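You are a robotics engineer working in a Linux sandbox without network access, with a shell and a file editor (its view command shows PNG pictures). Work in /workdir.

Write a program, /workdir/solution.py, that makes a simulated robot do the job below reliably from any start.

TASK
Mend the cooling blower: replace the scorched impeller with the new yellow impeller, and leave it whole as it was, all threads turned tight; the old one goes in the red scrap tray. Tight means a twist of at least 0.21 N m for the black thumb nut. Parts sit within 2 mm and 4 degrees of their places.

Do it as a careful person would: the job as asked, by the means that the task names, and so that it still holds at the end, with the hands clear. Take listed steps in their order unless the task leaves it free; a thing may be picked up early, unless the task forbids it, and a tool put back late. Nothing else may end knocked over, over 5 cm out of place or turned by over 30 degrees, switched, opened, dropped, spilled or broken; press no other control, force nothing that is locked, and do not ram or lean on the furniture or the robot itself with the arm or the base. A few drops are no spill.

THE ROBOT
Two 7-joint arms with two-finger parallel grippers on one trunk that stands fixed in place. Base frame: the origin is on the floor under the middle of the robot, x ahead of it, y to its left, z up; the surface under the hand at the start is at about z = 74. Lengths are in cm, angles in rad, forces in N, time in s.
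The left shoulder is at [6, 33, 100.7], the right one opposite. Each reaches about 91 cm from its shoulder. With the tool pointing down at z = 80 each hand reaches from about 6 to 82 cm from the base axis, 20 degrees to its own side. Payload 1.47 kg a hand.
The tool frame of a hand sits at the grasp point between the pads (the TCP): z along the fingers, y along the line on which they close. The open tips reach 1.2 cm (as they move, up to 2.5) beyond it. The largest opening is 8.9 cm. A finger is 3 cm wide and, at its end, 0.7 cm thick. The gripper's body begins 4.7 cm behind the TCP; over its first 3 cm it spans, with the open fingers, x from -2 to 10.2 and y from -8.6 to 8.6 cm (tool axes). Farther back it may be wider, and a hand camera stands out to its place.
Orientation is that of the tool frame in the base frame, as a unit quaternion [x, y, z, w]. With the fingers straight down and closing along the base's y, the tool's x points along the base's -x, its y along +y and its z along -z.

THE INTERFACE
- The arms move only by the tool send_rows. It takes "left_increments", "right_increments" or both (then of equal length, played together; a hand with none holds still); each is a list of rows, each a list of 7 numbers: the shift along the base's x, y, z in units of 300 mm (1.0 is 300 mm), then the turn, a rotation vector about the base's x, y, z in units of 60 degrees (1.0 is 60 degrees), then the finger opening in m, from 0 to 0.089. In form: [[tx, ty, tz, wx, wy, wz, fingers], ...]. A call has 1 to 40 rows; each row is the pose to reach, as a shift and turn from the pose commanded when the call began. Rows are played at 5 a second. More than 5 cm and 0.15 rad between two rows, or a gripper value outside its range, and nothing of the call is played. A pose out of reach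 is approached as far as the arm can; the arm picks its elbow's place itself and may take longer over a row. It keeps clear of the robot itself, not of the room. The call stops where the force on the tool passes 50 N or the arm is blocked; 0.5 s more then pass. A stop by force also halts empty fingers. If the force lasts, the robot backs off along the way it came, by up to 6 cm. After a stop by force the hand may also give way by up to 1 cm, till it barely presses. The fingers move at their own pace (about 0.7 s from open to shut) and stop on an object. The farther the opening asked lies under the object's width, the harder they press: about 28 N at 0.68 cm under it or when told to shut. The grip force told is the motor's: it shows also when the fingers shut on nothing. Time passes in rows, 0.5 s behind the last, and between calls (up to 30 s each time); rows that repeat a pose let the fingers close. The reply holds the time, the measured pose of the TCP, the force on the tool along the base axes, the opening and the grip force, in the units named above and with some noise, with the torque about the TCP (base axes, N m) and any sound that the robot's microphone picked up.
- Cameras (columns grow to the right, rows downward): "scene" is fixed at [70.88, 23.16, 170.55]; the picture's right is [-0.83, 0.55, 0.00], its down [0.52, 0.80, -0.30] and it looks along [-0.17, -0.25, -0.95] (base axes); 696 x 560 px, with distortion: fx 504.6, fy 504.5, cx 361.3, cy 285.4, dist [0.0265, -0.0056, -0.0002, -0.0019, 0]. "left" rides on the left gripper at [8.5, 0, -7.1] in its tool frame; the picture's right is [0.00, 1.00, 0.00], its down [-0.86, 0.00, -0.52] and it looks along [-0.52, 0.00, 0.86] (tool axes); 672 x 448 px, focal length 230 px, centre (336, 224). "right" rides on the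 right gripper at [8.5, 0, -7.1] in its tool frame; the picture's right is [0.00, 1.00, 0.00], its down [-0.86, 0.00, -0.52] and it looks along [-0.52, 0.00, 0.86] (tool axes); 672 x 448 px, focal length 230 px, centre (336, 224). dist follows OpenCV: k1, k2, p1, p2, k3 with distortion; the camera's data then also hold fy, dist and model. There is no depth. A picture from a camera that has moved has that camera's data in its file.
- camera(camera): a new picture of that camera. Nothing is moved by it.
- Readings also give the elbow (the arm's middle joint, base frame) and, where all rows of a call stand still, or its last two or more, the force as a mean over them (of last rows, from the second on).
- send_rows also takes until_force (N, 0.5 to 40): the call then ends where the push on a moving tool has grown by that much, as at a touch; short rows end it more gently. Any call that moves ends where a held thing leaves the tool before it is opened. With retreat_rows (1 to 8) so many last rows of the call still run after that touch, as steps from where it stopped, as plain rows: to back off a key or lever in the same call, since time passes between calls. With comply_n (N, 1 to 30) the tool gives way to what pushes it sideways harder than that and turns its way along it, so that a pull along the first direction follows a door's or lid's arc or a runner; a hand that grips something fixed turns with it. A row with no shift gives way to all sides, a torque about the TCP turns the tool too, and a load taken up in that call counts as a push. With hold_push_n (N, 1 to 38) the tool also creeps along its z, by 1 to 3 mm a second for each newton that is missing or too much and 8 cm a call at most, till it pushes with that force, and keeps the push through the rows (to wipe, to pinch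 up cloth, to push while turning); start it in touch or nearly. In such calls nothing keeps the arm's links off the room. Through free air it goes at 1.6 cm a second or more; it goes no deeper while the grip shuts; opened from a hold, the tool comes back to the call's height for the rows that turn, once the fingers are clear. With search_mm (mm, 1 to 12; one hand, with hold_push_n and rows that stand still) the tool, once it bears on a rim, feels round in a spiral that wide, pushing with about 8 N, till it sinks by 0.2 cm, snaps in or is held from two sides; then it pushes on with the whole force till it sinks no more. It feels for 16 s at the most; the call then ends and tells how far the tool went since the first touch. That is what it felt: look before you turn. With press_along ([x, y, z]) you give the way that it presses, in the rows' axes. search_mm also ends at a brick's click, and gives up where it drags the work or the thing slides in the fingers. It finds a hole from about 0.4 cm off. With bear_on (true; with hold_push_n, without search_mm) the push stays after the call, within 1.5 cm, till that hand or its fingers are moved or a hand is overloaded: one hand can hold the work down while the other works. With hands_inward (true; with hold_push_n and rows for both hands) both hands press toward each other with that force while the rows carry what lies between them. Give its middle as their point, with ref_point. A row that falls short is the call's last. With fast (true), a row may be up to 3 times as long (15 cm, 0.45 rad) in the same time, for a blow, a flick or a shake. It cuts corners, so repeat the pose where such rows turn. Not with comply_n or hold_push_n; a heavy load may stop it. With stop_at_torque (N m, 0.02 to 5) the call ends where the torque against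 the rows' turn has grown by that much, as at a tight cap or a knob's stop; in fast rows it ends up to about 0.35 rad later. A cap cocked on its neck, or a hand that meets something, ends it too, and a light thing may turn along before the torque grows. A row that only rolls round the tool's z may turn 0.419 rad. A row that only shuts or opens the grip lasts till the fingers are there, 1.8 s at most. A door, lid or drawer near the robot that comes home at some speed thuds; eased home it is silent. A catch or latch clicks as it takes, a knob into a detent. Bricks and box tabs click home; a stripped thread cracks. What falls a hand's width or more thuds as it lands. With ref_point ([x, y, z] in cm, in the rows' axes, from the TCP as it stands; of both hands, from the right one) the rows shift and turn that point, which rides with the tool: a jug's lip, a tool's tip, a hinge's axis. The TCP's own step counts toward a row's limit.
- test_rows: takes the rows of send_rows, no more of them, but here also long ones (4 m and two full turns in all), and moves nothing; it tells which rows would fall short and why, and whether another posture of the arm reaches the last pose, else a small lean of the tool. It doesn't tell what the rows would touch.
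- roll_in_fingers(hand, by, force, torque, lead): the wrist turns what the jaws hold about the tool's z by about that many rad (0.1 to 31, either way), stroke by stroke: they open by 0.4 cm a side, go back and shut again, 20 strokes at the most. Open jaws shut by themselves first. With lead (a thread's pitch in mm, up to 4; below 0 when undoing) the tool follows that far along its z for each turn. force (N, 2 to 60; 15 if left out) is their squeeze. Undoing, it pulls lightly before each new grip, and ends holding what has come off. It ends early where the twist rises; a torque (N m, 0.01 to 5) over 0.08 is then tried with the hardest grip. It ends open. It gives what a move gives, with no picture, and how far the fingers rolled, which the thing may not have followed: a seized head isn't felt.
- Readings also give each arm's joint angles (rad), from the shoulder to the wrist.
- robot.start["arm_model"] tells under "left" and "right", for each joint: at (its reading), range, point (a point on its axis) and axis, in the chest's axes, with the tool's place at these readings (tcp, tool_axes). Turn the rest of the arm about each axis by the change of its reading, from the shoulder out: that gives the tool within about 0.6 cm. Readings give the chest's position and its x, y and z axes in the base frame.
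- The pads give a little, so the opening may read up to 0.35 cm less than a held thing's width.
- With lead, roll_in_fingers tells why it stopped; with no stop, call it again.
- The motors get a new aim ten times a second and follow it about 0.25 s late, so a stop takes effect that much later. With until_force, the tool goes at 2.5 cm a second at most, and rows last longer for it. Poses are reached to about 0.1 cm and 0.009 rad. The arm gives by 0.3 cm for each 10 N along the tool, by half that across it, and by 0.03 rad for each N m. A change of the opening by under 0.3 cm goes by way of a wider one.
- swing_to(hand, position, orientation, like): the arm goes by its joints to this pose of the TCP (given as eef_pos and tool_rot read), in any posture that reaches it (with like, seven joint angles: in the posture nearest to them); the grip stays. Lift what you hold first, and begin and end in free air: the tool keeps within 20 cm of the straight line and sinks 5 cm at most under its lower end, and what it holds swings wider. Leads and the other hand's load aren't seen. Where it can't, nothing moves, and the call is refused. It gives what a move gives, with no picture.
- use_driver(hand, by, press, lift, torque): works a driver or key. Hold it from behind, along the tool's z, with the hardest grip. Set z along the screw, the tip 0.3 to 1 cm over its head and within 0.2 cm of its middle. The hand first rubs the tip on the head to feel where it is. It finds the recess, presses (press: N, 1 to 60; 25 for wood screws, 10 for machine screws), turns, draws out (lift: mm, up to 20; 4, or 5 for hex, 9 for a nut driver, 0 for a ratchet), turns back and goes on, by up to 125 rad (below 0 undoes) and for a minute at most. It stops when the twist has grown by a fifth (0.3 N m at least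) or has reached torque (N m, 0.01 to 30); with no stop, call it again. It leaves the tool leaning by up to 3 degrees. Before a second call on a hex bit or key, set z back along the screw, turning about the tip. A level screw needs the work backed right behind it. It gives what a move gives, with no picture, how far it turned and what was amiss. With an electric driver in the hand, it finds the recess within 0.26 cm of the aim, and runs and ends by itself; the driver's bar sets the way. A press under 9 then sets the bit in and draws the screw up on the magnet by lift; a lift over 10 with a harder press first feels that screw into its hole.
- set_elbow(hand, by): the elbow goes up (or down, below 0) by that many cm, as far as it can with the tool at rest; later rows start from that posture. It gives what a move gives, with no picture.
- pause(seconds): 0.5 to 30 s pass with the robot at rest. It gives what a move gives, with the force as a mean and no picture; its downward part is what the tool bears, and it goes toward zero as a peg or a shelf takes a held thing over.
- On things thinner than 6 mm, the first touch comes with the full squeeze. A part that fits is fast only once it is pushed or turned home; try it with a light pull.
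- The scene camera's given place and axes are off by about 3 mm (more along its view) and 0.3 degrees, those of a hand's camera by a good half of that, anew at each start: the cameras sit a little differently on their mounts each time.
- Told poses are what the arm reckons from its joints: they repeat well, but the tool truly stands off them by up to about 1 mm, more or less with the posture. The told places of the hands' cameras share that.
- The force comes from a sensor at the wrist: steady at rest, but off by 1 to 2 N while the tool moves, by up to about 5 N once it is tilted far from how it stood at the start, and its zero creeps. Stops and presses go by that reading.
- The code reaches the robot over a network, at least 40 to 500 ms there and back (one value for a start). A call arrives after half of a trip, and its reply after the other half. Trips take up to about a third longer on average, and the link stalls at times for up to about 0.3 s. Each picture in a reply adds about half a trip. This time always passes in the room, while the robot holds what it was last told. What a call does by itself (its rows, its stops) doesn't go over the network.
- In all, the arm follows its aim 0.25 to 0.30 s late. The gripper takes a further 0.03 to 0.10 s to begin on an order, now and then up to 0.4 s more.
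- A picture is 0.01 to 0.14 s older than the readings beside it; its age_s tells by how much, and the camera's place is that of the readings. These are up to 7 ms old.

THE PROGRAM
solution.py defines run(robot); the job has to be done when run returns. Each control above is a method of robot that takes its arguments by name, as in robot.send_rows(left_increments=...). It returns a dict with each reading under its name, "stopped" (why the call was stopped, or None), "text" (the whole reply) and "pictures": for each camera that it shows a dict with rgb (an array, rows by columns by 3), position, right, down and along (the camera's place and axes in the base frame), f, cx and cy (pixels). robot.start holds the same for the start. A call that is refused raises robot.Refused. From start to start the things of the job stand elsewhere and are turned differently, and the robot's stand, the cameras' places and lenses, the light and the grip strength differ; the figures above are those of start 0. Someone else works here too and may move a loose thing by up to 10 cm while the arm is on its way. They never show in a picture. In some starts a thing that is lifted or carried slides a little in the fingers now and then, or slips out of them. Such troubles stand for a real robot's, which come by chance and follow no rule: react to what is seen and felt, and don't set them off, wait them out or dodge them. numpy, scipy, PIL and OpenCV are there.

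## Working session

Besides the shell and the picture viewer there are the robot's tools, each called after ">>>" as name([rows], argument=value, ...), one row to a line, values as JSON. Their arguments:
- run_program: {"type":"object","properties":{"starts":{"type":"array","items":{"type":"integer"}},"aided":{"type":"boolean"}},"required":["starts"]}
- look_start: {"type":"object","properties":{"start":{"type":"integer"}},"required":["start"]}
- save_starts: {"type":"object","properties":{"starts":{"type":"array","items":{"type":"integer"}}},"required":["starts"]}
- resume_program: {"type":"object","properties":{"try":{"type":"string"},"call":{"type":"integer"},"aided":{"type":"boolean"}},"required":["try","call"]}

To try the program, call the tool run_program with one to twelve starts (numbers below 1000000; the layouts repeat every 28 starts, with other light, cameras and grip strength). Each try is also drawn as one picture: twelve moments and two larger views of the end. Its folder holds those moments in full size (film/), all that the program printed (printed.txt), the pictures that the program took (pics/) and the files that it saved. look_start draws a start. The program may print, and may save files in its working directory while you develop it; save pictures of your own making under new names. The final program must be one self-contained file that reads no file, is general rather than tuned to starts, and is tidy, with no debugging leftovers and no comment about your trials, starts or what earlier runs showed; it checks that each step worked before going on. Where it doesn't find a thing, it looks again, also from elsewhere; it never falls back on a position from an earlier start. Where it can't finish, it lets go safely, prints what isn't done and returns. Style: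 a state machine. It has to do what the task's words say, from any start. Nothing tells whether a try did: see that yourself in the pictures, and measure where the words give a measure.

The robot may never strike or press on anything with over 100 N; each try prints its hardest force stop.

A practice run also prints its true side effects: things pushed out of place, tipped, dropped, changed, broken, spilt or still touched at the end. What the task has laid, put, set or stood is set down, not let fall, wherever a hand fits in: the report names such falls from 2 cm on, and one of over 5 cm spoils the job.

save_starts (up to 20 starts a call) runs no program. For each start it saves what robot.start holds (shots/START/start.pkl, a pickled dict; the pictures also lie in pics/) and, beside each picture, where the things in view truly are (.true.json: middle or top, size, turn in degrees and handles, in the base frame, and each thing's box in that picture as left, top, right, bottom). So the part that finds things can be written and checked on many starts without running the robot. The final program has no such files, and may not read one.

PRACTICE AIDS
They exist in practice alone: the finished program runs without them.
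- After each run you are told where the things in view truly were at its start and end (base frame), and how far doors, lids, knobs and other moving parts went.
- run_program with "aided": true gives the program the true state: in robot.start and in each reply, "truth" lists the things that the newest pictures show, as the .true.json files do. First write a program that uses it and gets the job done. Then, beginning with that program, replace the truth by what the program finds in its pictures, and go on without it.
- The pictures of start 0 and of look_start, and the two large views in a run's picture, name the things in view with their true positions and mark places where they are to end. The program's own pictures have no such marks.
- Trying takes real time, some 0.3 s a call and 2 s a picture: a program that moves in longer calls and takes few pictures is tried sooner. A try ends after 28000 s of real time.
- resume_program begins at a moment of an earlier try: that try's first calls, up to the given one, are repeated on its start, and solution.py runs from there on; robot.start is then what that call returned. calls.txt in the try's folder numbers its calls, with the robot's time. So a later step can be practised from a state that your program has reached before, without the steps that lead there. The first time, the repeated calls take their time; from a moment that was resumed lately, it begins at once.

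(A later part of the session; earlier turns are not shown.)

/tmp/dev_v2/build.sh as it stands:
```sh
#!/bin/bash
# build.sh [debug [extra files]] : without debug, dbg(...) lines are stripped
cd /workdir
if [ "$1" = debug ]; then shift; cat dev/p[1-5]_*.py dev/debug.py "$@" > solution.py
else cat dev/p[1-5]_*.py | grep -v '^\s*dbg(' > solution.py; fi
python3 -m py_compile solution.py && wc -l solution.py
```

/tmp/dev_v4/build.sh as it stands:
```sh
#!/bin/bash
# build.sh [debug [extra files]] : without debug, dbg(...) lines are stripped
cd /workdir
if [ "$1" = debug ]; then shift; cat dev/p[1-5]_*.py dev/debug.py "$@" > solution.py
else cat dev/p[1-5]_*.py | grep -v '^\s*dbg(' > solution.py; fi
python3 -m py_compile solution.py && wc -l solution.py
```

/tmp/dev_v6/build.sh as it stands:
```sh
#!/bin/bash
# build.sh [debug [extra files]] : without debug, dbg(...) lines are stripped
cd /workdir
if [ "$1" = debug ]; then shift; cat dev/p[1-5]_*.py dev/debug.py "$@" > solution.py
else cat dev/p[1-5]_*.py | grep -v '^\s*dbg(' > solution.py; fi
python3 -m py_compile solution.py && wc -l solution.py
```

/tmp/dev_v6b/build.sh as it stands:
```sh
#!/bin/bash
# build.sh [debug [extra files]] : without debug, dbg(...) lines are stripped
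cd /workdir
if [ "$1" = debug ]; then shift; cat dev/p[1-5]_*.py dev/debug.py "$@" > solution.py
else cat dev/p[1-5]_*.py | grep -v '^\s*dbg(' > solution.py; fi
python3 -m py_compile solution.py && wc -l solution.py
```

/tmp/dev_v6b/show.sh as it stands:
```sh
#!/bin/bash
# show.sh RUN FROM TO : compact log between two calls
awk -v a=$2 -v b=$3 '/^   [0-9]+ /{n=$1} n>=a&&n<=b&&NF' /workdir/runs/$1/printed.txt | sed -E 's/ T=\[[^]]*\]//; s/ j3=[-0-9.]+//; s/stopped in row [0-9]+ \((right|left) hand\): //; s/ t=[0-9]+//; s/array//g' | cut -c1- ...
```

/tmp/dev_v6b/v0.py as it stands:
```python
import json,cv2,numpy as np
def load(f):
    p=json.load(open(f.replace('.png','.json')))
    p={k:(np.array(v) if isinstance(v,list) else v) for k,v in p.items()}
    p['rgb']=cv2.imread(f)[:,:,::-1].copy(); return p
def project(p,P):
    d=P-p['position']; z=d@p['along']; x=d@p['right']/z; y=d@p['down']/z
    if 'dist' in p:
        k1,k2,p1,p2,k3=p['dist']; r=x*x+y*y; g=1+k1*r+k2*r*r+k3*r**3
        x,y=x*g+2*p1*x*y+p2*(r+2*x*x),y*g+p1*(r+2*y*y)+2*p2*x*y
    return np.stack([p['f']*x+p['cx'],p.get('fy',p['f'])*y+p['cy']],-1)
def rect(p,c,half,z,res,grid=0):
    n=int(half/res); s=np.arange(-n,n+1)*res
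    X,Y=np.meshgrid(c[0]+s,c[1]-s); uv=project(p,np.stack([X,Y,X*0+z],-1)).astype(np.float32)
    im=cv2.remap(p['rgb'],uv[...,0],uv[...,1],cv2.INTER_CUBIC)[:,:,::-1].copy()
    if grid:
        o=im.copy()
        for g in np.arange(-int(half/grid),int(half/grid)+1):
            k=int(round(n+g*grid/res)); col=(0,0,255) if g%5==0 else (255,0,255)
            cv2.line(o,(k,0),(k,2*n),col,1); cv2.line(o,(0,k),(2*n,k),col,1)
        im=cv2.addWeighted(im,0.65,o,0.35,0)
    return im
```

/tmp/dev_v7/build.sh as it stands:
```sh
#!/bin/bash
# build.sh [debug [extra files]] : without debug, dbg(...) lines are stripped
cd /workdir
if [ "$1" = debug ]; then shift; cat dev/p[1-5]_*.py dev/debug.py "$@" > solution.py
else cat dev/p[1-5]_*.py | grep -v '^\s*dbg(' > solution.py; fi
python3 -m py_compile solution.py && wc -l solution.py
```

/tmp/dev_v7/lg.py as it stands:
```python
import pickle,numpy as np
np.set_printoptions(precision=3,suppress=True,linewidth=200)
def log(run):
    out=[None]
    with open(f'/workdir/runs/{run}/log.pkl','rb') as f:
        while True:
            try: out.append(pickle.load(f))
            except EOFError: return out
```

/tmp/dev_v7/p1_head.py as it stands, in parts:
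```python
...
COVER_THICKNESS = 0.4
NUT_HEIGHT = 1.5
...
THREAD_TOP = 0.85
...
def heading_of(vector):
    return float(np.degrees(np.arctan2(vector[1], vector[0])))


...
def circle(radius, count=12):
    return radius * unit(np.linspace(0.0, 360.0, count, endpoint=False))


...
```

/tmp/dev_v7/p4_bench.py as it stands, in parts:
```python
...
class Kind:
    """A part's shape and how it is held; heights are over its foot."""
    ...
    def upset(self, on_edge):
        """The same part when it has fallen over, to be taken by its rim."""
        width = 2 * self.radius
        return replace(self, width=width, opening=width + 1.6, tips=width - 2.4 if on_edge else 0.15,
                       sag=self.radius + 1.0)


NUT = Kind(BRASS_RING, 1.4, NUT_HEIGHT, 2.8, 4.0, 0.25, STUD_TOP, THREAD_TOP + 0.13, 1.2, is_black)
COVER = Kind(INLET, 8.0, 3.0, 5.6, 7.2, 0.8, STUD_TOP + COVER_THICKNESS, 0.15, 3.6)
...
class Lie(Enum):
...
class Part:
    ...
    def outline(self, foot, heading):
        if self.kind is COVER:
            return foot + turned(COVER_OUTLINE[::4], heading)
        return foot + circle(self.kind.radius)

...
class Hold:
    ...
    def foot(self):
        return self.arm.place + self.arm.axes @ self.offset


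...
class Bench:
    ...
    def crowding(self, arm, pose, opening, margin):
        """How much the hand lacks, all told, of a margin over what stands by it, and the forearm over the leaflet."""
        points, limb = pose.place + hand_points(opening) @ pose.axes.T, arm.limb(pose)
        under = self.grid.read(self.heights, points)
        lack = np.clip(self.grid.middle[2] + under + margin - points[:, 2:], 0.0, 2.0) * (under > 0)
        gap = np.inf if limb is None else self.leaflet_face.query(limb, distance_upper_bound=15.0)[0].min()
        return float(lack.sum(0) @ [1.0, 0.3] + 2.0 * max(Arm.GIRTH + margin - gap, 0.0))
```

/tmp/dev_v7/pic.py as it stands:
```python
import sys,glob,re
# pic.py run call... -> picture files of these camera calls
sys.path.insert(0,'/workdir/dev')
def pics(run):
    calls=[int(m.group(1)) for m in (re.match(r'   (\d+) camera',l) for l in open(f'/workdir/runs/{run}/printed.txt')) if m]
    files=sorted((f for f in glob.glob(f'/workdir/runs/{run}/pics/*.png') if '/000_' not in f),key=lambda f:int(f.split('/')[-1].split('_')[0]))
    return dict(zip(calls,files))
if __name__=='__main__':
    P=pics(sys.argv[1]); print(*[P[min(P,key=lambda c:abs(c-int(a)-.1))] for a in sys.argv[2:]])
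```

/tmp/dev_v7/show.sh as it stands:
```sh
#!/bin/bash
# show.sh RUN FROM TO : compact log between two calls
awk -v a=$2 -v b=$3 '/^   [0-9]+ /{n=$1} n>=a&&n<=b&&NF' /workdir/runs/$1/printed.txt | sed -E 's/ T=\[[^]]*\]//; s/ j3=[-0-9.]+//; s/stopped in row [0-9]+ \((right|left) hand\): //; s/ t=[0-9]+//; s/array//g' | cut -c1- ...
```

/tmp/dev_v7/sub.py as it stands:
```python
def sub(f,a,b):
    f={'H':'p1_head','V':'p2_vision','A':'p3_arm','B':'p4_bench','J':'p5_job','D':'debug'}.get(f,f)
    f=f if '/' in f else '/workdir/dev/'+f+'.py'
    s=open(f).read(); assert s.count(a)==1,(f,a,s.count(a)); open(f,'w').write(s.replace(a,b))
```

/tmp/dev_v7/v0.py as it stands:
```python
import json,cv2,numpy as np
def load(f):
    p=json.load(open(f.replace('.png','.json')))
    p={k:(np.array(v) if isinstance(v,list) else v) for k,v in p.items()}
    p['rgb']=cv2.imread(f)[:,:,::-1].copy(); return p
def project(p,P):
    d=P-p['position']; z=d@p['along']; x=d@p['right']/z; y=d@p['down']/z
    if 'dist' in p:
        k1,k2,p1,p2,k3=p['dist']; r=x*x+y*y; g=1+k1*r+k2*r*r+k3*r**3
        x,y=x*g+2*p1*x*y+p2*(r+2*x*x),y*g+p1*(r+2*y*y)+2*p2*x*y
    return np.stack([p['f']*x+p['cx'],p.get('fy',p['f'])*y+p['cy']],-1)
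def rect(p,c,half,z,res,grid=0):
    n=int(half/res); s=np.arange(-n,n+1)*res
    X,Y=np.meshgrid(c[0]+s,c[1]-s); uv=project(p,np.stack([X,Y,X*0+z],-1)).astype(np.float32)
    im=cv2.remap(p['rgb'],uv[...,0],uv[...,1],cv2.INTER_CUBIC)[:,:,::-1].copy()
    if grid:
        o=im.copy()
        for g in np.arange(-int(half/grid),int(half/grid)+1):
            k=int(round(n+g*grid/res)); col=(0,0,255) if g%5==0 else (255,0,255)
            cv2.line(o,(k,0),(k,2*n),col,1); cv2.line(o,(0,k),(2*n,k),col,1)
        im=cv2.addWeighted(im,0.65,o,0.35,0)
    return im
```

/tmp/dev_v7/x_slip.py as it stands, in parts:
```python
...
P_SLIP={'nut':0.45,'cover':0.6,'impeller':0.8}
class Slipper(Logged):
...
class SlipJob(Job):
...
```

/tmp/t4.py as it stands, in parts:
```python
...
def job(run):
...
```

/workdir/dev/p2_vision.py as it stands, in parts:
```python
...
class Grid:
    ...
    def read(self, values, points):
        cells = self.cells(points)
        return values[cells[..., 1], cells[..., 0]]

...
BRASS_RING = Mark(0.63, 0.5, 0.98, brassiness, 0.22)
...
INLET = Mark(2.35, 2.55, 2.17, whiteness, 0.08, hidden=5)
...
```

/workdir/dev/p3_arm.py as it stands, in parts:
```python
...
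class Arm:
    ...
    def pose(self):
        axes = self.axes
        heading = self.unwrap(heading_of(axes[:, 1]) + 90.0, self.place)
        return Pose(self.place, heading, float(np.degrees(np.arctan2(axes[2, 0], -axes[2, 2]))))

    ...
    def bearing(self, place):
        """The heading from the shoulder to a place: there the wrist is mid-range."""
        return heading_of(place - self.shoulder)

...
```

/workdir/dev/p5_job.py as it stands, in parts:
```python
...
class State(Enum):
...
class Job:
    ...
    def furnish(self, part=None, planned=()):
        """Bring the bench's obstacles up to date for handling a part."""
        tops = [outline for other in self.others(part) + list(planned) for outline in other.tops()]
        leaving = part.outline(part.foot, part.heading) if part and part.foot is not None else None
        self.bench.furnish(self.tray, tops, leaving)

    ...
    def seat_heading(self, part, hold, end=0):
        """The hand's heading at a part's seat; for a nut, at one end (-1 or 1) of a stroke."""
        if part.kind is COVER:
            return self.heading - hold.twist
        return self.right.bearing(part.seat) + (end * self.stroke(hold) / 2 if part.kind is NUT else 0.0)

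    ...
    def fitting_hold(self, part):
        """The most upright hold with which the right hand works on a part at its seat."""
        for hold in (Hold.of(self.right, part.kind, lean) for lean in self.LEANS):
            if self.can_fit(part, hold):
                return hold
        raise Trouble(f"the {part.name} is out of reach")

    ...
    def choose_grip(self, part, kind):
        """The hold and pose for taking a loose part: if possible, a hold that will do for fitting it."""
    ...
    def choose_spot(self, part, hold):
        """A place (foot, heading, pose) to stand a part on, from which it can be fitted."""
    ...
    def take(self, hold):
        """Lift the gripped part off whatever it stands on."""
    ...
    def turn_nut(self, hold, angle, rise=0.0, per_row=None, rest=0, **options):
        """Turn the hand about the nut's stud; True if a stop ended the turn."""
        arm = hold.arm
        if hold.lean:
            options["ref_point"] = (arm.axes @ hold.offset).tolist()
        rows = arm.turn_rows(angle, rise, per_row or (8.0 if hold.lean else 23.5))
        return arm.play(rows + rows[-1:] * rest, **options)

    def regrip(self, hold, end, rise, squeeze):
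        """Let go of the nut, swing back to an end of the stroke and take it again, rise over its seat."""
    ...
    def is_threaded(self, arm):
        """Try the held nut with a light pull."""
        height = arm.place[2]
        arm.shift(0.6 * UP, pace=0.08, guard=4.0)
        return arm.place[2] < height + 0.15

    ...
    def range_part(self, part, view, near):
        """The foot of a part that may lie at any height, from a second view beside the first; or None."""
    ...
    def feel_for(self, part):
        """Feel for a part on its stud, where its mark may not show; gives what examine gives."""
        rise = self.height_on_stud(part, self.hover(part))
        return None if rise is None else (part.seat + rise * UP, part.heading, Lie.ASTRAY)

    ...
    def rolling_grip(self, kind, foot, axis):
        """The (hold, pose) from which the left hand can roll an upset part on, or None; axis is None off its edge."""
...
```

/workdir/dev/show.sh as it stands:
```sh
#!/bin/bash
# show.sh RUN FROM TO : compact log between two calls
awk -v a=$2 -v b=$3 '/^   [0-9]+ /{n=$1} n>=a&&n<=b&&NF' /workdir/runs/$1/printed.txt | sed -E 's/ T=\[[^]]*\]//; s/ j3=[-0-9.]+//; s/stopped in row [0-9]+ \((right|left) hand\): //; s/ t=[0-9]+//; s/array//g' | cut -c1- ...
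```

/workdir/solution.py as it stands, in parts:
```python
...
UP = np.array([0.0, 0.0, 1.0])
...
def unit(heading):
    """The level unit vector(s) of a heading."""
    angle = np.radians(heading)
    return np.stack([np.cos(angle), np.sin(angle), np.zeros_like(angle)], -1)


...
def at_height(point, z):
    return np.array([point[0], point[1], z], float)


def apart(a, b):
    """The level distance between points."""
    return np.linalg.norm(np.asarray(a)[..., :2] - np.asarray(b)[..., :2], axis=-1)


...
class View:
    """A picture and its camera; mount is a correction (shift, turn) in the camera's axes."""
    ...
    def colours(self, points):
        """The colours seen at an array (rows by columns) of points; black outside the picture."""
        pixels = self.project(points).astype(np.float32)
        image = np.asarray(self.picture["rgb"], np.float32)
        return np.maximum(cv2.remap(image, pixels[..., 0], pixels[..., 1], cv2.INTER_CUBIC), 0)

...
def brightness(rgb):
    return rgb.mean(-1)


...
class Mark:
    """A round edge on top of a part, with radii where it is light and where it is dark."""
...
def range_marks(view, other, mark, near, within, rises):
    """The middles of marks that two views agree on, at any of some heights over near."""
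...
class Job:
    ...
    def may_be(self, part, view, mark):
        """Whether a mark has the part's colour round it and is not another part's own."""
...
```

```bash
cd /workdir && dev/show.sh 026_start119 184 222 190
```

```text
   184 r 2 p=[63.3, -7.98, 86.57] h=128.3 F=[0.5, 0.2, 0.3] w=2.81 g=27.3 {'until_force': 15.0}  
   185 r 2 p=[63.29, -7.98, 88.38] h=128.3 F=[0.2, -0.1, 0.5] w=2.81 g=27.5   
   186 r set_elbow p=[63.3, -7.99, 88.33] h=128.3 F=[0.5, 0.5, 0.4] w=2.81 g=27.4 {'hand': 'right', 'by': 15}  
   187 r 1 p=[63.3, -8.0, 88.32] h=128.3 F=[0.4, 0.2, 0.5] w=2.81 g=27.4   
   188 r 1 p=[63.3, -7.99, 88.31] h=128.3 F=[0.4, 0.3, 0.6] w=3.59 g=0.0   
   189 r 1 p=[63.3, -7.99, 88.31] h=128.3 F=[0.5, 0.2, 0.4] w=0.0 g=22.8   
   190 camera scene
      truth black thumb nut (63.3, -8.0, 83.3) -31.0 0
DROP remove far cover nut call 190 from [6.8, 0.0, 14.3] to [([6.8, 0.0, 9.3], 0), ([36.0, -5.0, 2.6], 0)]
  SET_ASIDE: it slipped out of the fingers
   191 r 16 p=[57.02, -10.7, 89.37] h=23.6 F=[0.7, 0.5, 0.8] w=8.89 g=0.0 {'until_force': 12.0}  
   192 camera right
   193 r 3 p=[54.57, -5.0, 89.3] h=29.8 F=[0.3, 0.2, 0.2] w=8.89 g=0.0 {'until_force': 12.0}  
   194 camera right
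   # ranged far cover nut None [63.28  -7.982 82.597]
   195 r 7 p=[58.29, -8.93, 107.29] h=24.9 F=[0.2, 0.3, 0.6] w=8.89 g=0.1 {'until_force': 12.0}  
   196 camera right
   197 r 7 p=[39.45, -2.66, 107.37] h=42.3 F=[0.2, 0.4, 0.7] w=8.89 g=0.1 {'until_force': 12.0}  
   198 camera right
   199 camera scene
   200 r 1 p=[39.47, -2.69, 107.37] h=42.3 F=[0.6, 0.4, 0.5] w=3.98 g=0.0   
   201 r 18 p=[63.25, -8.05, 88.22] h=-81.5 F=[0.6, 0.2, 0.2] w=3.98 g=0.0 {'until_force': 12.0}  
   202 r 1 p=[63.33, -7.95, 87.77] h=-81.4 F=[0.9, 0.4, 0.8] w=3.98 g=0.1 {'until_force': 8.0}  
   203 r 1 p=[63.31, -7.96, 87.76] h=-81.4 F=[0.6, 0.3, 0.5] w=3.98 g=0.1   
   204 r 1 p=[63.24, -8.07, 87.77] h=-81.4 F=[0.6, 0.4, 0.5] w=3.98 g=0.0   
   205 r 1 p=[63.35, -7.98, 87.8] h=-81.4 F=[0.3, 0.3, 0.3] w=3.98 g=0.1   
   206 r 1 p=[63.24, -8.06, 87.76] h=-81.4 F=[0.6, 0.4, 0.4] w=3.98 g=0.0   
   207 r 1 p=[63.25, -8.05, 87.77] h=-81.4 F=[0.8, 0.5, 0.6] w=3.98 g=0.0   
   208 r 1 p=[63.34, -7.99, 87.78] h=-81.4 F=[0.7, 0.2, 0.8] w=2.15 g=0.0   
   209 r 28 p=[63.3, -7.99, 86.57] h=-81.4 F=[0.4, 0.3, 1.0] w=2.15 g=0.1 {'until_force': 3.0} STOP the force on the tool changed by as much as was asked; the commanded pose now lies on the 
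   # on stud far cover nut True 0.73
   210 r 2 p=[63.26, -7.98, 87.74] h=-81.4 F=[0.4, 0.6, 0.5] w=2.15 g=0.0   
   211 r 1 p=[63.25, -7.99, 87.74] h=-81.4 F=[0.4, 0.5, 0.4] w=3.98 g=0.1   
   212 r 9 p=[63.23, -7.97, 85.3] h=-81.4 F=[0.3, 0.5, 0.6] w=3.98 g=0.0 {'until_force': 4.0}  
   213 r 1 p=[63.3, -8.01, 85.34] h=-81.4 F=[0.7, 0.7, 1.0] w=2.77 g=27.5   
   214 r 6 p=[63.29, -7.98, 85.3] h=-66.7 F=[2.9, 2.4, 0.6] w=2.77 g=27.6   
   215 r 9 p=[63.43, -8.12, 85.26] h=128.4 F=[2.1, -2.3, 0.8] w=2.81 g=27.7   
   216 r 1 p=[63.22, -8.03, 85.43] h=128.6 F=[0.5, 0.3, 0.2] w=3.98 g=0.0   
   217 r 9 p=[63.25, -8.01, 85.47] h=-81.8 F=[0.5, 0.5, 0.6] w=3.98 g=0.1   
   218 r 1 p=[63.28, -7.99, 85.24] h=-81.5 F=[0.7, 0.2, 0.7] w=3.98 g=0.2   
   219 r 1 p=[63.27, -7.99, 85.22] h=-81.5 F=[0.6, 0.2, 0.5] w=2.15 g=0.1   
   220 r 1 p=[63.27, -7.99, 85.22] h=-81.5 F=[0.6, 0.2, 0.6] w=3.98 g=0.0   EXTRA ['heard: thud, thud']
  UNSCREW: the fingers missed the far cover nut
   221 r 3 p=[63.28, -8.0, 88.31] h=-81.5 F=[0.9, 0.2, 0.2] w=3.98 g=0.1   
   222 r 16 p=[57.01, -10.77, 89.22] h=23.5 F=[0.3, 0.3, 0.5] w=3.98 g=0.0 {'until_force': 12.0}  
```

```bash
cd /workdir && for r in 009 010 012 014 015 016 017 018 019 020 025; do for d in runs/${r}_*; do [ -f $d/printed.txt ] && awk -v d=$d '/^(remove|fit) /{s=$0} /slipped|has slid/{print d, s, "|", substr($0,1,70)}' $d/printed.txt; done; done; ls runs | cut -c1-3 | uniq -c | tr '\n' ' '
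```

```text
runs/009_start8 fit the yellow impeller |   SET_ASIDE: the yellow impeller has slid in the fingers
runs/009_start8 fit the cover |   SET_ASIDE: the cover has slid in the fingers
runs/009_start8 fit the cover |   SET_ASIDE: it slipped out of the fingers
runs/010_start22 fit the yellow impeller |   FIT: it slipped out of the fingers
runs/010_start8 fit the yellow impeller |   FIT: it slipped out of the fingers
runs/012_start16 fit the cover |   SET_ASIDE: the cover has slid in the fingers
runs/012_start18 fit the far cover nut |   SET_ASIDE: the far cover nut has slid in the fingers
runs/014_start28 fit the cover |   SET_ASIDE: the cover has slid in the fingers
runs/014_start29 remove the far cover nut |   SET_ASIDE: it slipped out of the fingers
runs/014_start33 remove the shaft nut |   SET_ASIDE: it slipped out of the fingers
runs/014_start8 fit the yellow impeller |   SET_ASIDE: the yellow impeller has slid in the fingers
runs/014_start8 fit the cover |   SET_ASIDE: the cover has slid in the fingers
runs/020_start191 fit the near cover nut |   SET_ASIDE: the near cover nut has slid in the fingers
runs/025_start206 fit the far cover nut |   SET_ASIDE: the far cover nut has slid in the fingers
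runs/025_start208 fit the cover |   SET_ASIDE: the cover has slid in the fingers
runs/025_start209 fit the cover |   SET_ASIDE: the cover has slid in the fingers
      1 003       1 004       1 005       1 006       1 007       2 008       8 009      12 010       3 011      12 012       6 013      12 014      12 020      12 021      12 022       8 023       1 024      12 025      12 026 
```

```bash
cd /workdir && cat dev/sub.py && cat > /tmp/e1.py <<'E'
import sys; sys.path.insert(0,'/workdir/dev')
from sub import sub
sub('J','''        self.turn_nut(hold, 15.0, per_row=3.0)
        self.turn_nut(hold, stroke - 15.0, lead)
        for rise in np.arange(hold.foot[2] - nut.seat[2], 2.0 * THREAD_TOP, lead):
            self.regrip(hold, -1, min(rise, THREAD_TOP), 0.6)
            self.turn_nut(hold, stroke, lead)
            if rise + lead > 0.75 * THREAD_TOP and not self.is_threaded(arm):
                self.take(hold)
                return State.SET_ASIDE
''','''        for strokes, rise in enumerate(np.arange(max(hold.foot[2] - nut.seat[2], 0.0), 2.0 * THREAD_TOP, lead)):
            if rise > 0.75 * THREAD_TOP and not self.is_threaded(arm):
                self.take(hold)
                return State.SET_ASIDE
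            if strokes:
                self.regrip(hold, -1, min(rise, THREAD_TOP), 0.6)
            else:
                self.turn_nut(hold, 15.0, per_row=3.0)
            self.turn_nut(hold, self.seat_heading(nut, hold, 1) - arm.pose.heading, lead)
''')
E
python3 /tmp/e1.py; python3 - <<'E'
import sys,re,glob
sys.path.insert(0,'/workdir/dev')
# baseline of rise and number of strokes in unscrew, from debug runs
import numpy as np
for d in sorted(glob.glob('/workdir/runs/020_*'))[:12]:
    L=open(d+'/printed.txt').read().split('\n')
    out=[]
    for i,l in enumerate(L):
        if l.startswith('remove') and 'nut' in l:
            j=i+1
            while not L[j].startswith(('remove','fit')): j+=1
            seg=L[i:j]
            pulls=[x for x in seg if re.match(r'   \d+ r 8 ',x) and "'until_force': 4.0" in x]
            hs=[float(re.search(r'h=(-?[\d.]+)',x).group(1)) for x in seg if ' h=' in x]; gs=[float(re.search(r' g=(-?[\d.]+)',x).group(1)) for x in seg if ' h=' in x]
            k=[n for n,x in enumerate([x for x in seg if ' h=' in x]) if "'until_force': 15.0" in x][0]
            tot=sum(((hs[n]-hs[n-1]+20)%360-20) for n in range(1,k) if gs[n]>5 and gs[n-1]>5)
            out.append((len(pulls),round(tot/360,2)))
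    print(d[-3:],out)
E
```

```text
def sub(f,a,b):
    f={'H':'p1_head','V':'p2_vision','A':'p3_arm','B':'p4_bench','J':'p5_job','D':'debug'}.get(f,f)
    f=f if '/' in f else '/workdir/dev/'+f+'.py'
    s=open(f).read(); assert s.count(a)==1,(f,a,s.count(a)); open(f,'w').write(s.replace(a,b))
121 [(2, 6.42), (3, 6.43), (2, 6.42)]
125 [(4, 6.43), (6, 6.0), (3, 6.42)]
128 [(3, 6.41), (2, 6.42), (3, 6.42)]
130 [(2, 6.42), (2, 6.43), (3, 6.42)]
136 [(3, 6.42), (2, 6.42), (3, 6.42)]
138 [(3, 6.42), (3, 6.42), (3, 6.42)]
150 [(3, 6.42), (3, 6.42), (2, 6.42)]
159 [(3, 6.42), (3, 6.42), (4, 6.42)]
166 [(2, 6.42), (3, 6.42), (3, 6.42)]
174 [(2, 6.42), (3, 6.42), (2, 6.42)]
177 [(2, 6.42), (3, 6.42), (3, 6.42)]
191 [(2, 6.42), (3, 6.43), (3, 6.42)]
```

```bash
cd /workdir && cat > /tmp/u3.py <<'E'
import sys,time; sys.path.insert(0,'/tmp')
from t4 import *
import glob
for run in [d.split('/')[1] for d in sorted(glob.glob('runs/026_*')+glob.glob('runs/022_*'))]:
    j,_=job(run); j.part=j.far_nut; j.action='remove'; j.far_nut.fitted=False
    res=[]
    for stage in (0,1):
        if stage:
            for p in (j.near_nut,j.cover):
                p.foot,p.heading,_=j.choose_spot(p,j.fitting_hold(p)); p.fitted=False
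        j.furnish(j.part); b=j.bench; kind=NUT.upset(False)
        feet=b.grid.points[::3,::3][b.room[::3,::3]>kind.radius+.6]
        t=time.time()
        ok=[f for f in feet if j.rolling_grip(kind,f,None)]
        ok2=[f for f in ok if all(j.rolling_grip(kind,f+o,None) for o in circle(.6,4))]
        ke=NUT.upset(True)
        oke=[f for f in feet if j.rolling_grip(ke,f,j.left.bearing(f))]
        oke2=[f for f in oke if all(j.rolling_grip(ke,f+o,j.left.bearing(f)) for o in circle(.6,4))]
        res.append((len(feet),len(ok),len(ok2),len(oke),len(oke2),round(time.time()-t,1)))
    print(run,j.blower[:2],res)
E
dev/build.sh && python3 /tmp/u3.py
```

```text
1667 solution.py
022_start100 [61.5 -8.1] [(1050, 153, 131, 282, 251, 2.7), (899, 66, 56, 148, 132, 2.0)]
022_start101 [56.5 -3. ] [(1124, 193, 172, 323, 280, 3.0), (965, 176, 150, 290, 251, 2.7)]
022_start102 [61.5 -8.1] [(1053, 146, 123, 264, 231, 2.7), (898, 82, 69, 154, 135, 2.0)]
022_start103 [61.5 -3. ] [(1179, 161, 145, 274, 250, 2.9), (1023, 90, 82, 165, 148, 2.3)]
022_start104 [61.5 -8.1] [(1262, 150, 124, 227, 198, 3.0), (1102, 132, 106, 195, 167, 2.5)]
022_start105 [ 66.5 -13.1] [(1201, 65, 52, 122, 107, 2.5), (1023, 58, 46, 104, 89, 2.1)]
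022_start106 [61.5 -3.1] [(1370, 165, 143, 300, 272, 3.4), (1201, 165, 145, 313, 285, 3.1)]
022_start109 [61.5 -8.1] [(993, 145, 120, 274, 239, 2.7), (840, 81, 66, 169, 147, 2.0)]
022_start111 [66.5 -3. ] [(1098, 101, 90, 166, 139, 2.4), (970, 27, 17, 98, 84, 2.0)]
022_start114 [ 66.5 -13.1] [(1167, 69, 56, 165, 148, 2.6), (1011, 48, 39, 77, 68, 2.0)]
022_start115 [61.5 -3.1] [(1094, 153, 130, 289, 255, 2.9), (919, 134, 108, 270, 232, 2.5)]
022_start151 [ 56.5 -13.1] [(1309, 101, 86, 225, 197, 3.0), (1137, 102, 87, 232, 202, 2.7)]
026_start112 [61.5 -3.1] [(1106, 177, 148, 282, 248, 2.9), (952, 102, 86, 170, 145, 2.2)]
026_start113 [61.5 -3.1] [(874, 162, 145, 269, 244, 2.5), (720, 64, 55, 124, 108, 1.7)]
026_start116 [56.5 -3.1] [(1196, 184, 163, 349, 310, 3.3), (1035, 168, 141, 319, 285, 2.9)]
026_start117 [ 61.5 -13.1] [(1205, 83, 70, 154, 132, 2.7), (1060, 75, 63, 152, 130, 2.3)]
026_start118 [61.5 -3.1] [(853, 162, 140, 294, 267, 2.5), (697, 64, 57, 160, 145, 1.8)]
026_start119 [56.5 -8.1] [(1108, 182, 155, 342, 305, 3.0), (952, 145, 125, 228, 195, 2.4)]
026_start120 [61.5 -8.1] [(947, 168, 151, 298, 277, 2.6), (789, 88, 77, 183, 170, 1.9)]
026_start122 [61.5 -3. ] [(939, 155, 139, 286, 259, 2.6), (788, 64, 55, 153, 137, 1.9)]
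026_start123 [ 56.5 -13. ] [(1350, 109, 92, 230, 199, 3.0), (1178, 110, 94, 237, 204, 2.6)]
026_start124 [61.5 -3.1] [(1238, 131, 104, 262, 226, 3.0), (1070, 131, 106, 272, 235, 2.7)]
026_start126 [56.5 -8.1] [(1341, 151, 96, 306, 254, 3.4), (1176, 137, 84, 283, 229, 3.0)]
026_start127 [61.5 -8.1] [(1309, 170, 153, 244, 224, 2.9), (1148, 90, 82, 123, 114, 2.2)]
```

```bash
cd /workdir && cat > /tmp/e2.py <<'E'
import sys; sys.path.insert(0,'/workdir/dev')
from sub import sub
sub('J','''        feet = bench.grid.points[::3, ::3][bench.room[::3, ::3] > kind.radius + 0.6]
''','''        feet = bench.grid.points[::3, ::3][bench.room[::3, ::3] > kind.radius + 0.6]
        feet = feet[apart(feet, arm.place) > 2.0]
''')
sub('J','''            if pose and (anywhere or self.rolling_grip(kind, foot + unit(axis), axis if on_edge else None)):
''','''            rolls = (self.rolling_grip(kind, place, axis if on_edge else None) for place in foot + circle(0.8, 4))
            if pose and (anywhere or all(rolls)):
''')
E
python3 /tmp/e2.py
cat > /tmp/u4.py <<'E'
# false alarms of the bore mark over the blower: all runs of three successive close views
import sys,glob,pickle,os,time; sys.path.insert(0,'/workdir/dev'); sys.path.insert(0,'/workdir')
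from solution import *
from v0 import load
from pic import pics
from lg import log
M=Mark(0.5,0.66,0.36,whiteness,0.1,hidden=3)
n=0
for d in sorted(glob.glob('runs/02[126]*')):
    run=d.split('/')[1]; P=pics(run); L=log(run); ks=[k for k in sorted(P) if k<len(L)]
    bl=None; done=0
    for a,b in zip(ks,ks[1:]):
        T=L[a][2].get('truth',[])
        if bl is None:
            c=[t for t in T if t['name']=='blower cover']
            if c: bl=at_height(c[0]['centre'],74)
            continue
        if 'scene' in P[a] or 'scene' in P[b] or b-a>3: continue
        pa,pb=[np.array(list(L[k][2]['pictures'].values())[0]['position']) for k in (a,b)]
        if not(97<pa[2]<100 and 97<pb[2]<100 and apart(pa,bl)<7 and 5<apart(pa,pb)<16) or done>7: continue
        done+=1; n+=1
        A,B=View(load(P[a])),View(load(P[b])); seen=set()
        for p in range_marks(A,B,M,bl+1.5*UP,12.,np.arange(11.)):
            if apart(p,bl)>9 or tuple(p.round(0)) in seen: continue
            seen.add(tuple(p.round(0)))
            rings=[V.colours(p-.5*UP+circle(1.1,24)[None])[0] for V in (A,B)]
            plain=[round(float(np.median(np.abs(brightness(r)/np.median(brightness(r))-1))),2) for r in rings]
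            sd=[round(float(brightness(r).std()/brightness(r).mean()),2) for r in rings]
            what=[(t['name'][:12],t['tilt']) for t in T if 'centre' in t and apart(t['centre'],p)<.7 and abs(t['centre'][2]-p[2])<2.2]
            if max(sd)<.45 or any(w[1]>150 for w in what): print(run,a,(p-bl).round(1),sd,np.median(rings[0],0).round(),what)
print(n)
E
python3 /tmp/u4.py
```

```text
021_start102 616 [ 7.1 -0.1  8. ] [0.09, 0.0] [255. 254. 254.] []
021_start103 380 [-5.7  0.8  7.3] [0.42, 0.28] [114. 123. 138.] []
021_start111 423 [ 0.1 -0.1  4.7] [0.2, 0.18] [205. 174. 114.] [('yellow impel', 0)]
021_start111 423 [2.7 0.8 5.7] [0.37, 0.18] [150. 133. 103.] []
021_start111 440 [2.6 0.8 5.7] [0.36, 0.17] [152. 140. 108.] []
022_start103 261 [-7.6  0.4  0.7] [0.26, 0.25] [118. 132. 152.] []
022_start103 437 [-0.3  0.1  4.9] [0.19, 0.16] [197. 160.  98.] [('yellow impel', 0)]
022_start103 437 [2.3 0.9 5.9] [0.35, 0.16] [137. 111.  84.] []
022_start109 308 [ 1.5 -8.5  1.5] [0.06, 0.07] [110. 102. 101.] [('black thumb ', 180)]
022_start109 310 [ 1.5 -8.5  1.4] [0.07, 0.07] [91. 84. 84.] [('black thumb ', 180)]
022_start111 401 [ 0.1 -0.1  4.8] [0.21, 0.17] [204. 175. 111.] [('yellow impel', 0)]
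022_start111 401 [2.6 0.7 5.8] [0.36, 0.19] [151. 131.  99.] []
022_start111 532 [ 7.1 -0.1  8. ] [0.04, 0.0] [255. 254. 255.] []
022_start115 661 [ 4.1 -2.5  9.3] [0.04, 0.05] [118. 108. 113.] [('black thumb ', 180)]
022_start115 663 [6.7 0.2 7.8] [0.07, 0.01] [244. 229. 227.] []
022_start115 706 [ 4.1 -2.5  9.3] [0.03, 0.05] [121. 112. 116.] [('black thumb ', 180)]
022_start115 753 [ 4.1 -2.5  9.3] [0.03, 0.05] [128. 117. 123.] [('black thumb ', 180)]
022_start115 755 [6.7 0.2 7.8] [0.07, 0.01] [241. 226. 224.] []
026_start117 491 [6.7 0.1 7.6] [0.0, 0.05] [216. 215. 217.] []
026_start118 381 [-0.1 -0.1  4.9] [0.2, 0.17] [195. 161.  97.] [('yellow impel', 0)]
026_start118 381 [2.4 0.8 5.8] [0.38, 0.18] [140. 115.  80.] []
026_start118 413 [-2.4 -1.7  8.7] [0.08, 0.07] [106. 101. 102.] [('black thumb ', 179)]
026_start118 415 [2.4 0.9 5.9] [0.39, 0.18] [129. 107.  71.] []
026_start118 415 [-2.4 -1.8  8.7] [0.07, 0.07] [79. 76. 76.] [('black thumb ', 179)]
026_start118 443 [-2.4 -1.8  8.7] [0.09, 0.07] [120. 114. 115.] [('black thumb ', 179)]
026_start118 455 [-2.4 -1.7  8.8] [0.09, 0.07] [102.  96.  98.] [('black thumb ', 179)]
026_start118 457 [-2.3 -1.8  3.5] [0.33, 0.39] [96. 87. 65.] []
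026_start118 457 [2.4 0.9 5.9] [0.36, 0.17] [140. 115.  82.] []
026_start118 457 [-2.4 -1.8  8.7] [0.07, 0.09] [83. 79. 80.] [('black thumb ', 179)]
026_start118 474 [-2.4 -1.7  8.8] [0.08, 0.06] [101.  95.  97.] [('black thumb ', 179)]
026_start119 242 [6.9 0.1 7.7] [0.01, 0.08] [230. 232. 245.] []
026_start119 281 [6.9 0.1 7.7] [0.01, 0.08] [243. 245. 255.] []
026_start122 371 [-0.3 -3.1  8.8] [0.05, 0.05] [110.  99. 104.] [('black thumb ', 177)]
026_start122 399 [-0.3 -3.1  8.8] [0.08, 0.06] [84. 76. 79.] [('black thumb ', 177)]
026_start122 422 [-0.4 -3.1  8.8] [0.05, 0.06] [120. 109. 113.] [('black thumb ', 177)]
026_start122 445 [-0.3 -3.1  8.7] [0.08, 0.06] [88. 80. 83.] [('black thumb ', 177)]
026_start122 463 [-0.3 -3.1  8.7] [0.05, 0.05] [102.  92.  97.] [('black thumb ', 177)]
026_start122 486 [-0.3 -3.1  8.8] [0.08, 0.06] [89. 82. 85.] [('black thumb ', 177)]
026_start122 504 [-0.3 -3.1  8.8] [0.06, 0.06] [113. 103. 107.] [('black thumb ', 177)]
026_start124 589 [ 4.3 -1.9  9.6] [0.06, 0.11] [87. 82. 85.] [('black thumb ', 180)]
026_start124 603 [ 4.3 -1.9  9.7] [0.07, 0.11] [95. 90. 92.] [('black thumb ', 180)]
026_start124 617 [ 4.3 -1.9  9.7] [0.07, 0.12] [91. 86. 89.] [('black thumb ', 180)]
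026_start124 629 [ 4.2 -1.9  9.7] [0.05, 0.6] [113. 108. 111.] [('black thumb ', 180)]
026_start126 219 [-1.3  3.1  3.9] [0.21, 0.31] [86. 89. 92.] []
026_start126 219 [ 5.7 -0.7  7.4] [0.43, 0.22] [155. 162. 180.] []
172
```

```bash
cd /workdir && cat > /tmp/e3.py <<'E'
import sys; sys.path.insert(0,'/workdir/dev')
from sub import sub
sub('V','''NEW_BORE = ''','''NUT_BORE = Mark(0.5, 0.66, 0.36, whiteness, 0.1, hidden=3)      # on the underside
NEW_BORE = ''')
sub('V','''def find_cover(view''','''def shows_underside(view, bore):
    """Whether a nut's plain dark underside shows round a bore."""
    ring = brightness(view.colours(bore - 0.5 * UP + circle(1.1, 24)[None]))
    return ring.std() < 0.13 * ring.mean() and ring.mean() < 150


def find_cover(view''')
sub('B','''    radius: float
    height: float
    width: float ''','''    radius: float
    body: float         # height up to which it has that radius
    height: float
    width: float ''')
sub('B','Kind(BRASS_RING, 1.4, NUT_HEIGHT,','Kind(BRASS_RING, 1.4, NUT_HEIGHT, NUT_HEIGHT,')
sub('B','Kind(INLET, 8.0, 3.0,','Kind(INLET, 8.0, COVER_THICKNESS, 3.0,')
sub('B','Kind(NEW_BORE, 3.4, 3.2,','Kind(NEW_BORE, 3.4, 2.0, 3.2,')
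sub('B','''        if self.kind is not COVER:
            return [self.outline(self.top, self.heading)]
        return [self.outline(self.top - (COVER.height - COVER_THICKNESS) * UP, self.heading),
                self.top + circle(COVER.width / 2)]
''','''        return [self.outline(self.top - (self.kind.height - self.kind.body) * UP, self.heading),
                self.top + circle(self.kind.width / 2)]
''')
sub('J','def range_part(self, part, view, near):','def range_part(self, part, mark, view, near):')
sub('J','range_marks(view, other, part.kind.mark, near,','range_marks(view, other, mark, near,')
sub('J','foot = self.range_part(part, view, near)','foot = self.range_part(part, kind.mark, view, near)')
sub('J','return self.feel_for(part) if','return self.search_blower(part, view) if')
sub('J','''    def feel_for(self, part):
        """Feel for a part on its stud, where its mark may not show; gives what examine gives."""
''','''    def search_blower(self, part, view):
        """Look for a nut on its back, then feel for the part on its stud; gives what examine gives."""
        foot = self.range_part(part, NUT_BORE, view, self.blower) if part.kind is NUT else None
        if foot is not None:
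            return foot, 0.0, Lie.UPSIDE_DOWN
''')
E
python3 /tmp/e3.py; dev/build.sh; python3 dev/lint.py; cat dev/build.sh; cat > /tmp/u5.py <<'E'
import sys,time; sys.path.insert(0,'/tmp')
from t4 import *
for run,at in (('026_start118',[-2.4,-1.8,7.1]),('026_start122',[-.2,-3.4,7.1]),('026_start122',[2.9,1.4,7.1]),('026_start122',[-3.1,.4,7.1])):
    j,_=job(run); j.action='remove'
    for p in (j.near_nut,j.far_nut,j.cover):
        j.part=p; p.foot,p.heading,_=j.choose_spot(p,j.fitting_hold(p)); p.fitted=False
    p=j.part=j.shaft_nut; p.fitted=False; p.foot=j.blower+at; p.lie=Lie.UPSIDE_DOWN
    j.furnish(p); k=NUT.upset(False)
    r=j.rolling_grip(k,p.foot,None); h,pose=j.choose_grip(p,k)
    print(run,'radial',round(heading_of(at)),r and r[1],h.arm.side,h.lean,h.exact,round(pose.heading),j.bench.crowding(h.arm,pose,k.opening,.3))
E
python3 /tmp/u5.py
```

```text
1678 solution.py
unused shows_underside
undefined top self
undefined top foot
#!/bin/bash
# build.sh [debug [extra files]] : without debug, dbg(...) lines are stripped
cd /workdir
if [ "$1" = debug ]; then shift; cat dev/p[1-5]_*.py dev/debug.py "$@" > solution.py
else cat dev/p[1-5]_*.py | grep -v '^\s*dbg(' > solution.py; fi
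python3 -m py_compile solution.py && wc -l solution.py
026_start118 radial -143 None right 15.0 True 44 0.37540623920035043
026_start122 radial -93 None right 9.0 True -102 0.1426834603427764
026_start122 radial 26 None right 6.0 True 28 0.09119111757374583
026_start122 radial 173 None right 6.0 True 158 0.09119111757374583
```

```bash
cd /workdir && cat > /tmp/e4.py <<'E'
import sys; sys.path.insert(0,'/workdir/dev')
from sub import sub
sub('J','''                    if self.may_be(part, view, top)]
''','''                    if self.may_be(part, view, top) and (mark is not NUT_BORE or shows_underside(view, top))]
''')
E
python3 /tmp/e4.py
cat > dev/x_replay.py <<'E'

# practice harness: rebuilds the program's state from an earlier try's log, for resume_program
RUN,CALL='026_start118',412
class Replayer:
    def __init__(s,r):
        import sys; sys.path.insert(0,'/workdir/dev')
        from lg import log
        from pic import pics
        import pickle
        s.r,s.Refused,s.n=r,r.Refused,0
        s.L,s.P=log(RUN),pics(RUN)
        s.start=pickle.load(open(f'/workdir/shots/{RUN.split("start")[1]}/start.pkl','rb'))
    def __getattr__(s,name):
        from v0 import load
        def call(**k):
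            s.n+=1
            if s.n>CALL: return getattr(s.r,name)(**k)
            assert s.L[s.n][0]==name,(s.n,name,s.L[s.n][0])
            l=s.L[s.n][2]
            if name=='camera': l['pictures'][k['camera']]['rgb']=load(s.P[s.n])['rgb']
            return l
        return call
def run(robot):
    p=Replayer(robot); r=Slipper(p); j=r.job=SlipJob(r); j.done=set()
    j.rng=np.random.default_rng(int(np.asarray(p.start['pictures']['right']['rgb']).sum()))
    j.run(); print(" "*4200)
E
dev/build.sh debug dev/x_slip.py dev/x_replay.py; mkdir -p /tmp/rp && cd /tmp/rp && rm -f log.pkl && python3 - <<'E' 2>&1 | tail -12 | cut -c1-200
import sys; sys.path.insert(0,'/workdir')
import solution
class R:
    class Refused(Exception): pass
solution.run(R())
E
sed -n '405,416p' /workdir/runs/026_start118/calls.txt | cut -c1-120
```

```text
1777 solution.py
  File "/workdir/solution.py", line 580, in play
    self.reply = self.robot.send_rows(**{f"{self.side}_increments": rows}, **options)
                 ~~~~~~~~~~~~~~~~~~~~^^^^^^^^^^^^^^^^^^^^^^^^^^^^^^^^^^^^^^^^^^^^^^^^
  File "/workdir/solution.py", line 1731, in send_rows
    if s.left is None or not j.hold or j.hold.arm.side not in key or 'hold_push_n' in k or rows[-1][6]>0: return send(**k)
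                                                                                                                 ~~~~^^^^^
  File "/workdir/solution.py", line 1704, in call
    l=getattr(s.r,name)(**k)
  File "/workdir/solution.py", line 1769, in call
    assert s.L[s.n][0]==name,(s.n,name,s.L[s.n][0])
           ^^^^^^^^^^^^^^^^^
AssertionError: (84, 'send_rows', 'set_elbow')
405 728.0 s set_elbow
406 728.8 s send_rows
407 729.9 s send_rows
408 731.1 s send_rows
409 731.3 s camera
410 731.5 s camera
411 733.0 s send_rows
412 736.8 s send_rows
413 737.0 s camera
414 740.2 s send_rows
415 740.4 s camera
416 746.2 s send_rows
```

```bash
cd /workdir && python3 - <<'E'
import re
old=open('/tmp/dev_v7/p5_job.py').read()
def method(n): return re.search(r'    def '+n+r'\(self.*?\n\n(?=    (def|#))',old,re.S).group(0)
s=open('dev/x_replay.py').read()
s=s.replace('def run(robot):','class OldJob(SlipJob):\n'+method('unscrew')+'def run(robot):').replace('j=r.job=SlipJob(r)','j=r.job=OldJob(r)')
s=s.replace("            if s.n>CALL: return","            if s.n>CALL: P_SLIP.update(nut=0,cover=0,impeller=0); return")
open('dev/x_replay.py','w').write(s)
E
dev/build.sh debug dev/x_slip.py dev/x_replay.py; cat > /tmp/rp.sh <<'X'
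cd /tmp/rp && rm -f log.pkl && python3 - <<'E' 2>&1 | grep -v '^ *[~^]' | tail -${1:-22} | cut -c1-150
import sys; sys.path.insert(0,'/workdir')
import solution
class R:
    class Refused(Exception): pass
try: solution.run(R())
except AttributeError as e: print('END',e)
E
X
bash /tmp/rp.sh 8
```

```text
1795 solution.py
    self.reply = self.robot.send_rows(**{f"{self.side}_increments": rows}, **options)
  File "/workdir/solution.py", line 1738, in send_rows
    T=[t for t in Logged.__getattr__(s,'camera')(camera='scene')['truth'] if j.part.name.split()[-1] in t['name'] and (j.part.kind in (NUT,COVER) or j
  File "/workdir/solution.py", line 1704, in call
    l=getattr(s.r,name)(**k)
  File "/workdir/solution.py", line 1769, in call
    assert s.L[s.n][0]==name,(s.n,name,s.L[s.n][0])
AssertionError: (89, 'camera', 'send_rows')
```

```bash
cd /workdir && ls runs/026_start118/pics | head -4; python3 - <<'E'
s=open('dev/x_replay.py').read()
s=s.replace("np.asarray(p.start['pictures']['right']['rgb']).sum()","cv2.imread(f'/workdir/runs/{RUN}/pics/000_right.png').sum()")
open('dev/x_replay.py','w').write(s)
E
dev/build.sh debug dev/x_slip.py dev/x_replay.py; bash /tmp/rp.sh 8
```

```text
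000_left.json
000_left.png
000_right.json
000_right.png
1795 solution.py
DROP fit shaft nut call 409 from [0.0, 0.0, 13.8] to [([0.1, 0.2, 10.3], 69), ([36.0, -4.9, 2.6], 0)]
   410 camera right
   # load shaft nut None
  SET_ASIDE: the shaft nut has slid in the fingers
   411 r 6 t=733 p=[60.97, -3.5, 87.65] h=133.3 F=[-0.1, 0.1, -0.3] T=[-0.02, -0.02, 0.0] w=0.0 g=20.3 j3=0.4 {'until_force': 12.0} STOP stopped in ro
  SET_ASIDE: it slipped out of the fingers
   412 r 16 t=737 p=[55.01, -6.73, 89.27] h=28.3 F=[-0.1, 0.3, -0.3] T=[-0.02, -0.03, -0.01] w=8.87 g=0.0 j3=0.2 {'until_force': 12.0}  
END 'R' object has no attribute 'camera'
```

>>> resume_program(try="026_start118", call=412, aided=true)

```text
start 118: the program ran to its end; ended at 1686 s after 403 calls; force stops 0; side effects: none; picture: runs/027_start118/film.png
truly, at the start (base frame, cm): yellow impeller middle [77.6, -2.5, 75.6], turned -164.0 degrees; blower cover middle [61.5, -3.1, 82.9], turned 180.0 degrees; black thumb nut middle [61.5, -3.0, 82.9], turned 180.0 degrees; black thumb nut middle [68.3, -3.0, 82.5], turned 180.0 degrees; black thumb nut middle [54.7, -3.0, 82.5], turned 180.0 degrees; scorched impeller middle [61.5, -3.0, 80.6], turned 180.0 degrees; scrap tray top [43.8, -1.5, 74.4], turned 180.0 degrees; red scrap tray middle [43.8, -1.5, 75.8], turned 180.0 degrees; leaflet middle [65.0, -27.8, 87.3], turned 177.0 degrees
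truly, at the end (base frame, cm): yellow impeller middle [61.5, -3.0, 80.6], turned -163.0 degrees; blower cover middle [61.5, -3.0, 82.9], turned 180.0 degrees; black thumb nut middle [61.5, -3.0, 82.9], turned 92.0 degrees; black thumb nut middle [68.3, -3.0, 82.5], turned 10.0 degrees; black thumb nut middle [54.7, -3.0, 82.5], turned 45.0 degrees; scorched impeller middle [43.8, -1.4, 76.0], turned -170.0 degrees; scrap tray top [43.8, -1.5, 74.4], turned 180.0 degrees; leaflet middle [65.0, -27.8, 87.3], turned 177.0 degrees; red scrap tray middle [43.8, -1.5, 75.8], turned 180.0 degrees
```

```bash
cd /workdir; dev/show.sh 027_start118 412 600 | grep -vE '^   [0-9]+ [rl] |camera' | cut -c1-120; dev/show.sh 026_start122 364 372; grep -n 'DROP' runs/026_start122/printed.txt
```

```text
      truth black thumb nut (59.1, -4.8, 81.7) 92.0 179
      truth yellow impeller (61.5, -3.0, 80.6) -163.0 1
   # ranged shaft nut None None
   # upset None
   # turn over Lie.UPSIDE_DOWN False right 15.0 43.969 2.79
  LOCATE: the shaft nut had fallen over
      truth black thumb nut (47.1, 15.0, 74.7) 130.0 180
      truth yellow impeller (61.5, -3.0, 80.6) -163.0 0
   # ranged shaft nut None None
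   # upset (([47.17 , 15.009, 73.99 ]), None)
   # turn over Lie.UPSIDE_DOWN True left -19.0 -23.6 2.79
  LOCATE: the shaft nut had fallen over
      truth black thumb nut (73.0, 14.5, 75.4) 76.0 90
   # ranged shaft nut None None
   # upset (([73.147, 14.471, 73.99 ]), 170.5378189086914)
   # turn over Lie.ON_EDGE True left 12.0 -9.462 2.76
  LOCATE: the shaft nut had fallen over
      truth black thumb nut (75.2, 15.1, 74.7) 40.0 0
   # ranged shaft nut (([75.264, 15.091, 73.99 ]), 0.0) [75.296 15.093 74.06 ]
   # pick left 6.0 -14.492 False [75.264 15.091 75.49 ] [75.204 15.128 75.49 ] 0.0 111.517
      truth black thumb nut (75.2, 15.1, 74.8) 40.0 0
   # held True [-0.037 -0.034  0.012]
      truth black thumb nut (37.5, 9.7, 74.7) 34.0 0
   # ranged shaft nut (([37.439,  9.625, 73.99 ]), 0.0) [37.5    9.678 73.867]
   # pick right 0.0 53.599 True [37.439  9.625 75.49 ] [37.482  9.636 75.49 ] 0.0 124.016
      truth black thumb nut (37.5, 9.7, 74.8) 34.0 1
   # held True [-0.004  0.039 -0.01 ]
      truth black thumb nut (61.4, -3.0, 85.7) 114.0 1
   # load shaft nut [-0.005  0.    -0.   ]
   # entry [-0.026 -0.029  0.71 ]
   # seated [-0.026 -0.029  0.71 ]
   # started [0.069 0.097 0.61 ]
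   # met seat -0.056
  tight at 0.35 N m
   364 r set_elbow p=[61.53, -2.82, 87.7] h=133.3 F=[-0.2, 1.2, -0.9] w=2.75 g=26.9 {'hand': 'right', 'by': 15}  
   365 r 2 p=[61.52, -2.83, 87.66] h=133.3 F=[-0.3, 1.1, -0.8] w=2.75 g=27.3   
   366 r 2 p=[57.25, -6.09, 87.63] h=134.5 F=[-0.1, 1.5, -0.7] w=2.75 g=27.2   
   367 r 1 p=[57.25, -6.07, 87.6] h=135.0 F=[0.2, 0.9, -0.6] w=3.57 g=0.0   
   368 r 1 p=[57.25, -6.07, 87.61] h=135.0 F=[0.1, 0.9, -0.7] w=0.0 g=23.3   
   369 camera scene
      truth black thumb nut (61.3, -6.4, 81.7) -143.0 177
      truth scorched impeller (61.5, -3.0, 80.6) -178.0 1
DROP remove shaft nut call 369 from [-4.2, -3.2, 13.6] to [([-0.2, -3.5, 7.7], 177), ([36.0, -5.1, 2.6], 0)]
  SET_ASIDE: it slipped out of the fingers
   370 r 16 p=[51.2, -9.27, 89.39] h=27.6 F=[0.4, 1.1, -0.1] w=8.87 g=0.2 {'until_force': 12.0}  
   371 camera right
   372 r 3 p=[48.31, -3.7, 89.32] h=34.5 F=[0.0, 1.4, -0.9] w=8.87 g=0.1 {'until_force': 12.0}  
101:DROP remove near cover nut call 88 from [-17.6, 13.6, 14.4] to [([-14.5, 13.5, 0.7], 180)]
256:DROP remove far cover nut call 223 from [-24.0, 13.6, 11.6] to [([-24.0, 13.6, 0.7], 0)]
304:DROP remove cover call 263 from [0.0, -0.0, 15.0] to [([0.0, -0.2, 8.9], 0)]
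422:DROP remove shaft nut call 369 from [-4.2, -3.2, 13.6] to [([-0.2, -3.5, 7.7], 177), ([36.0, -5.1, 2.6], 0)]
```

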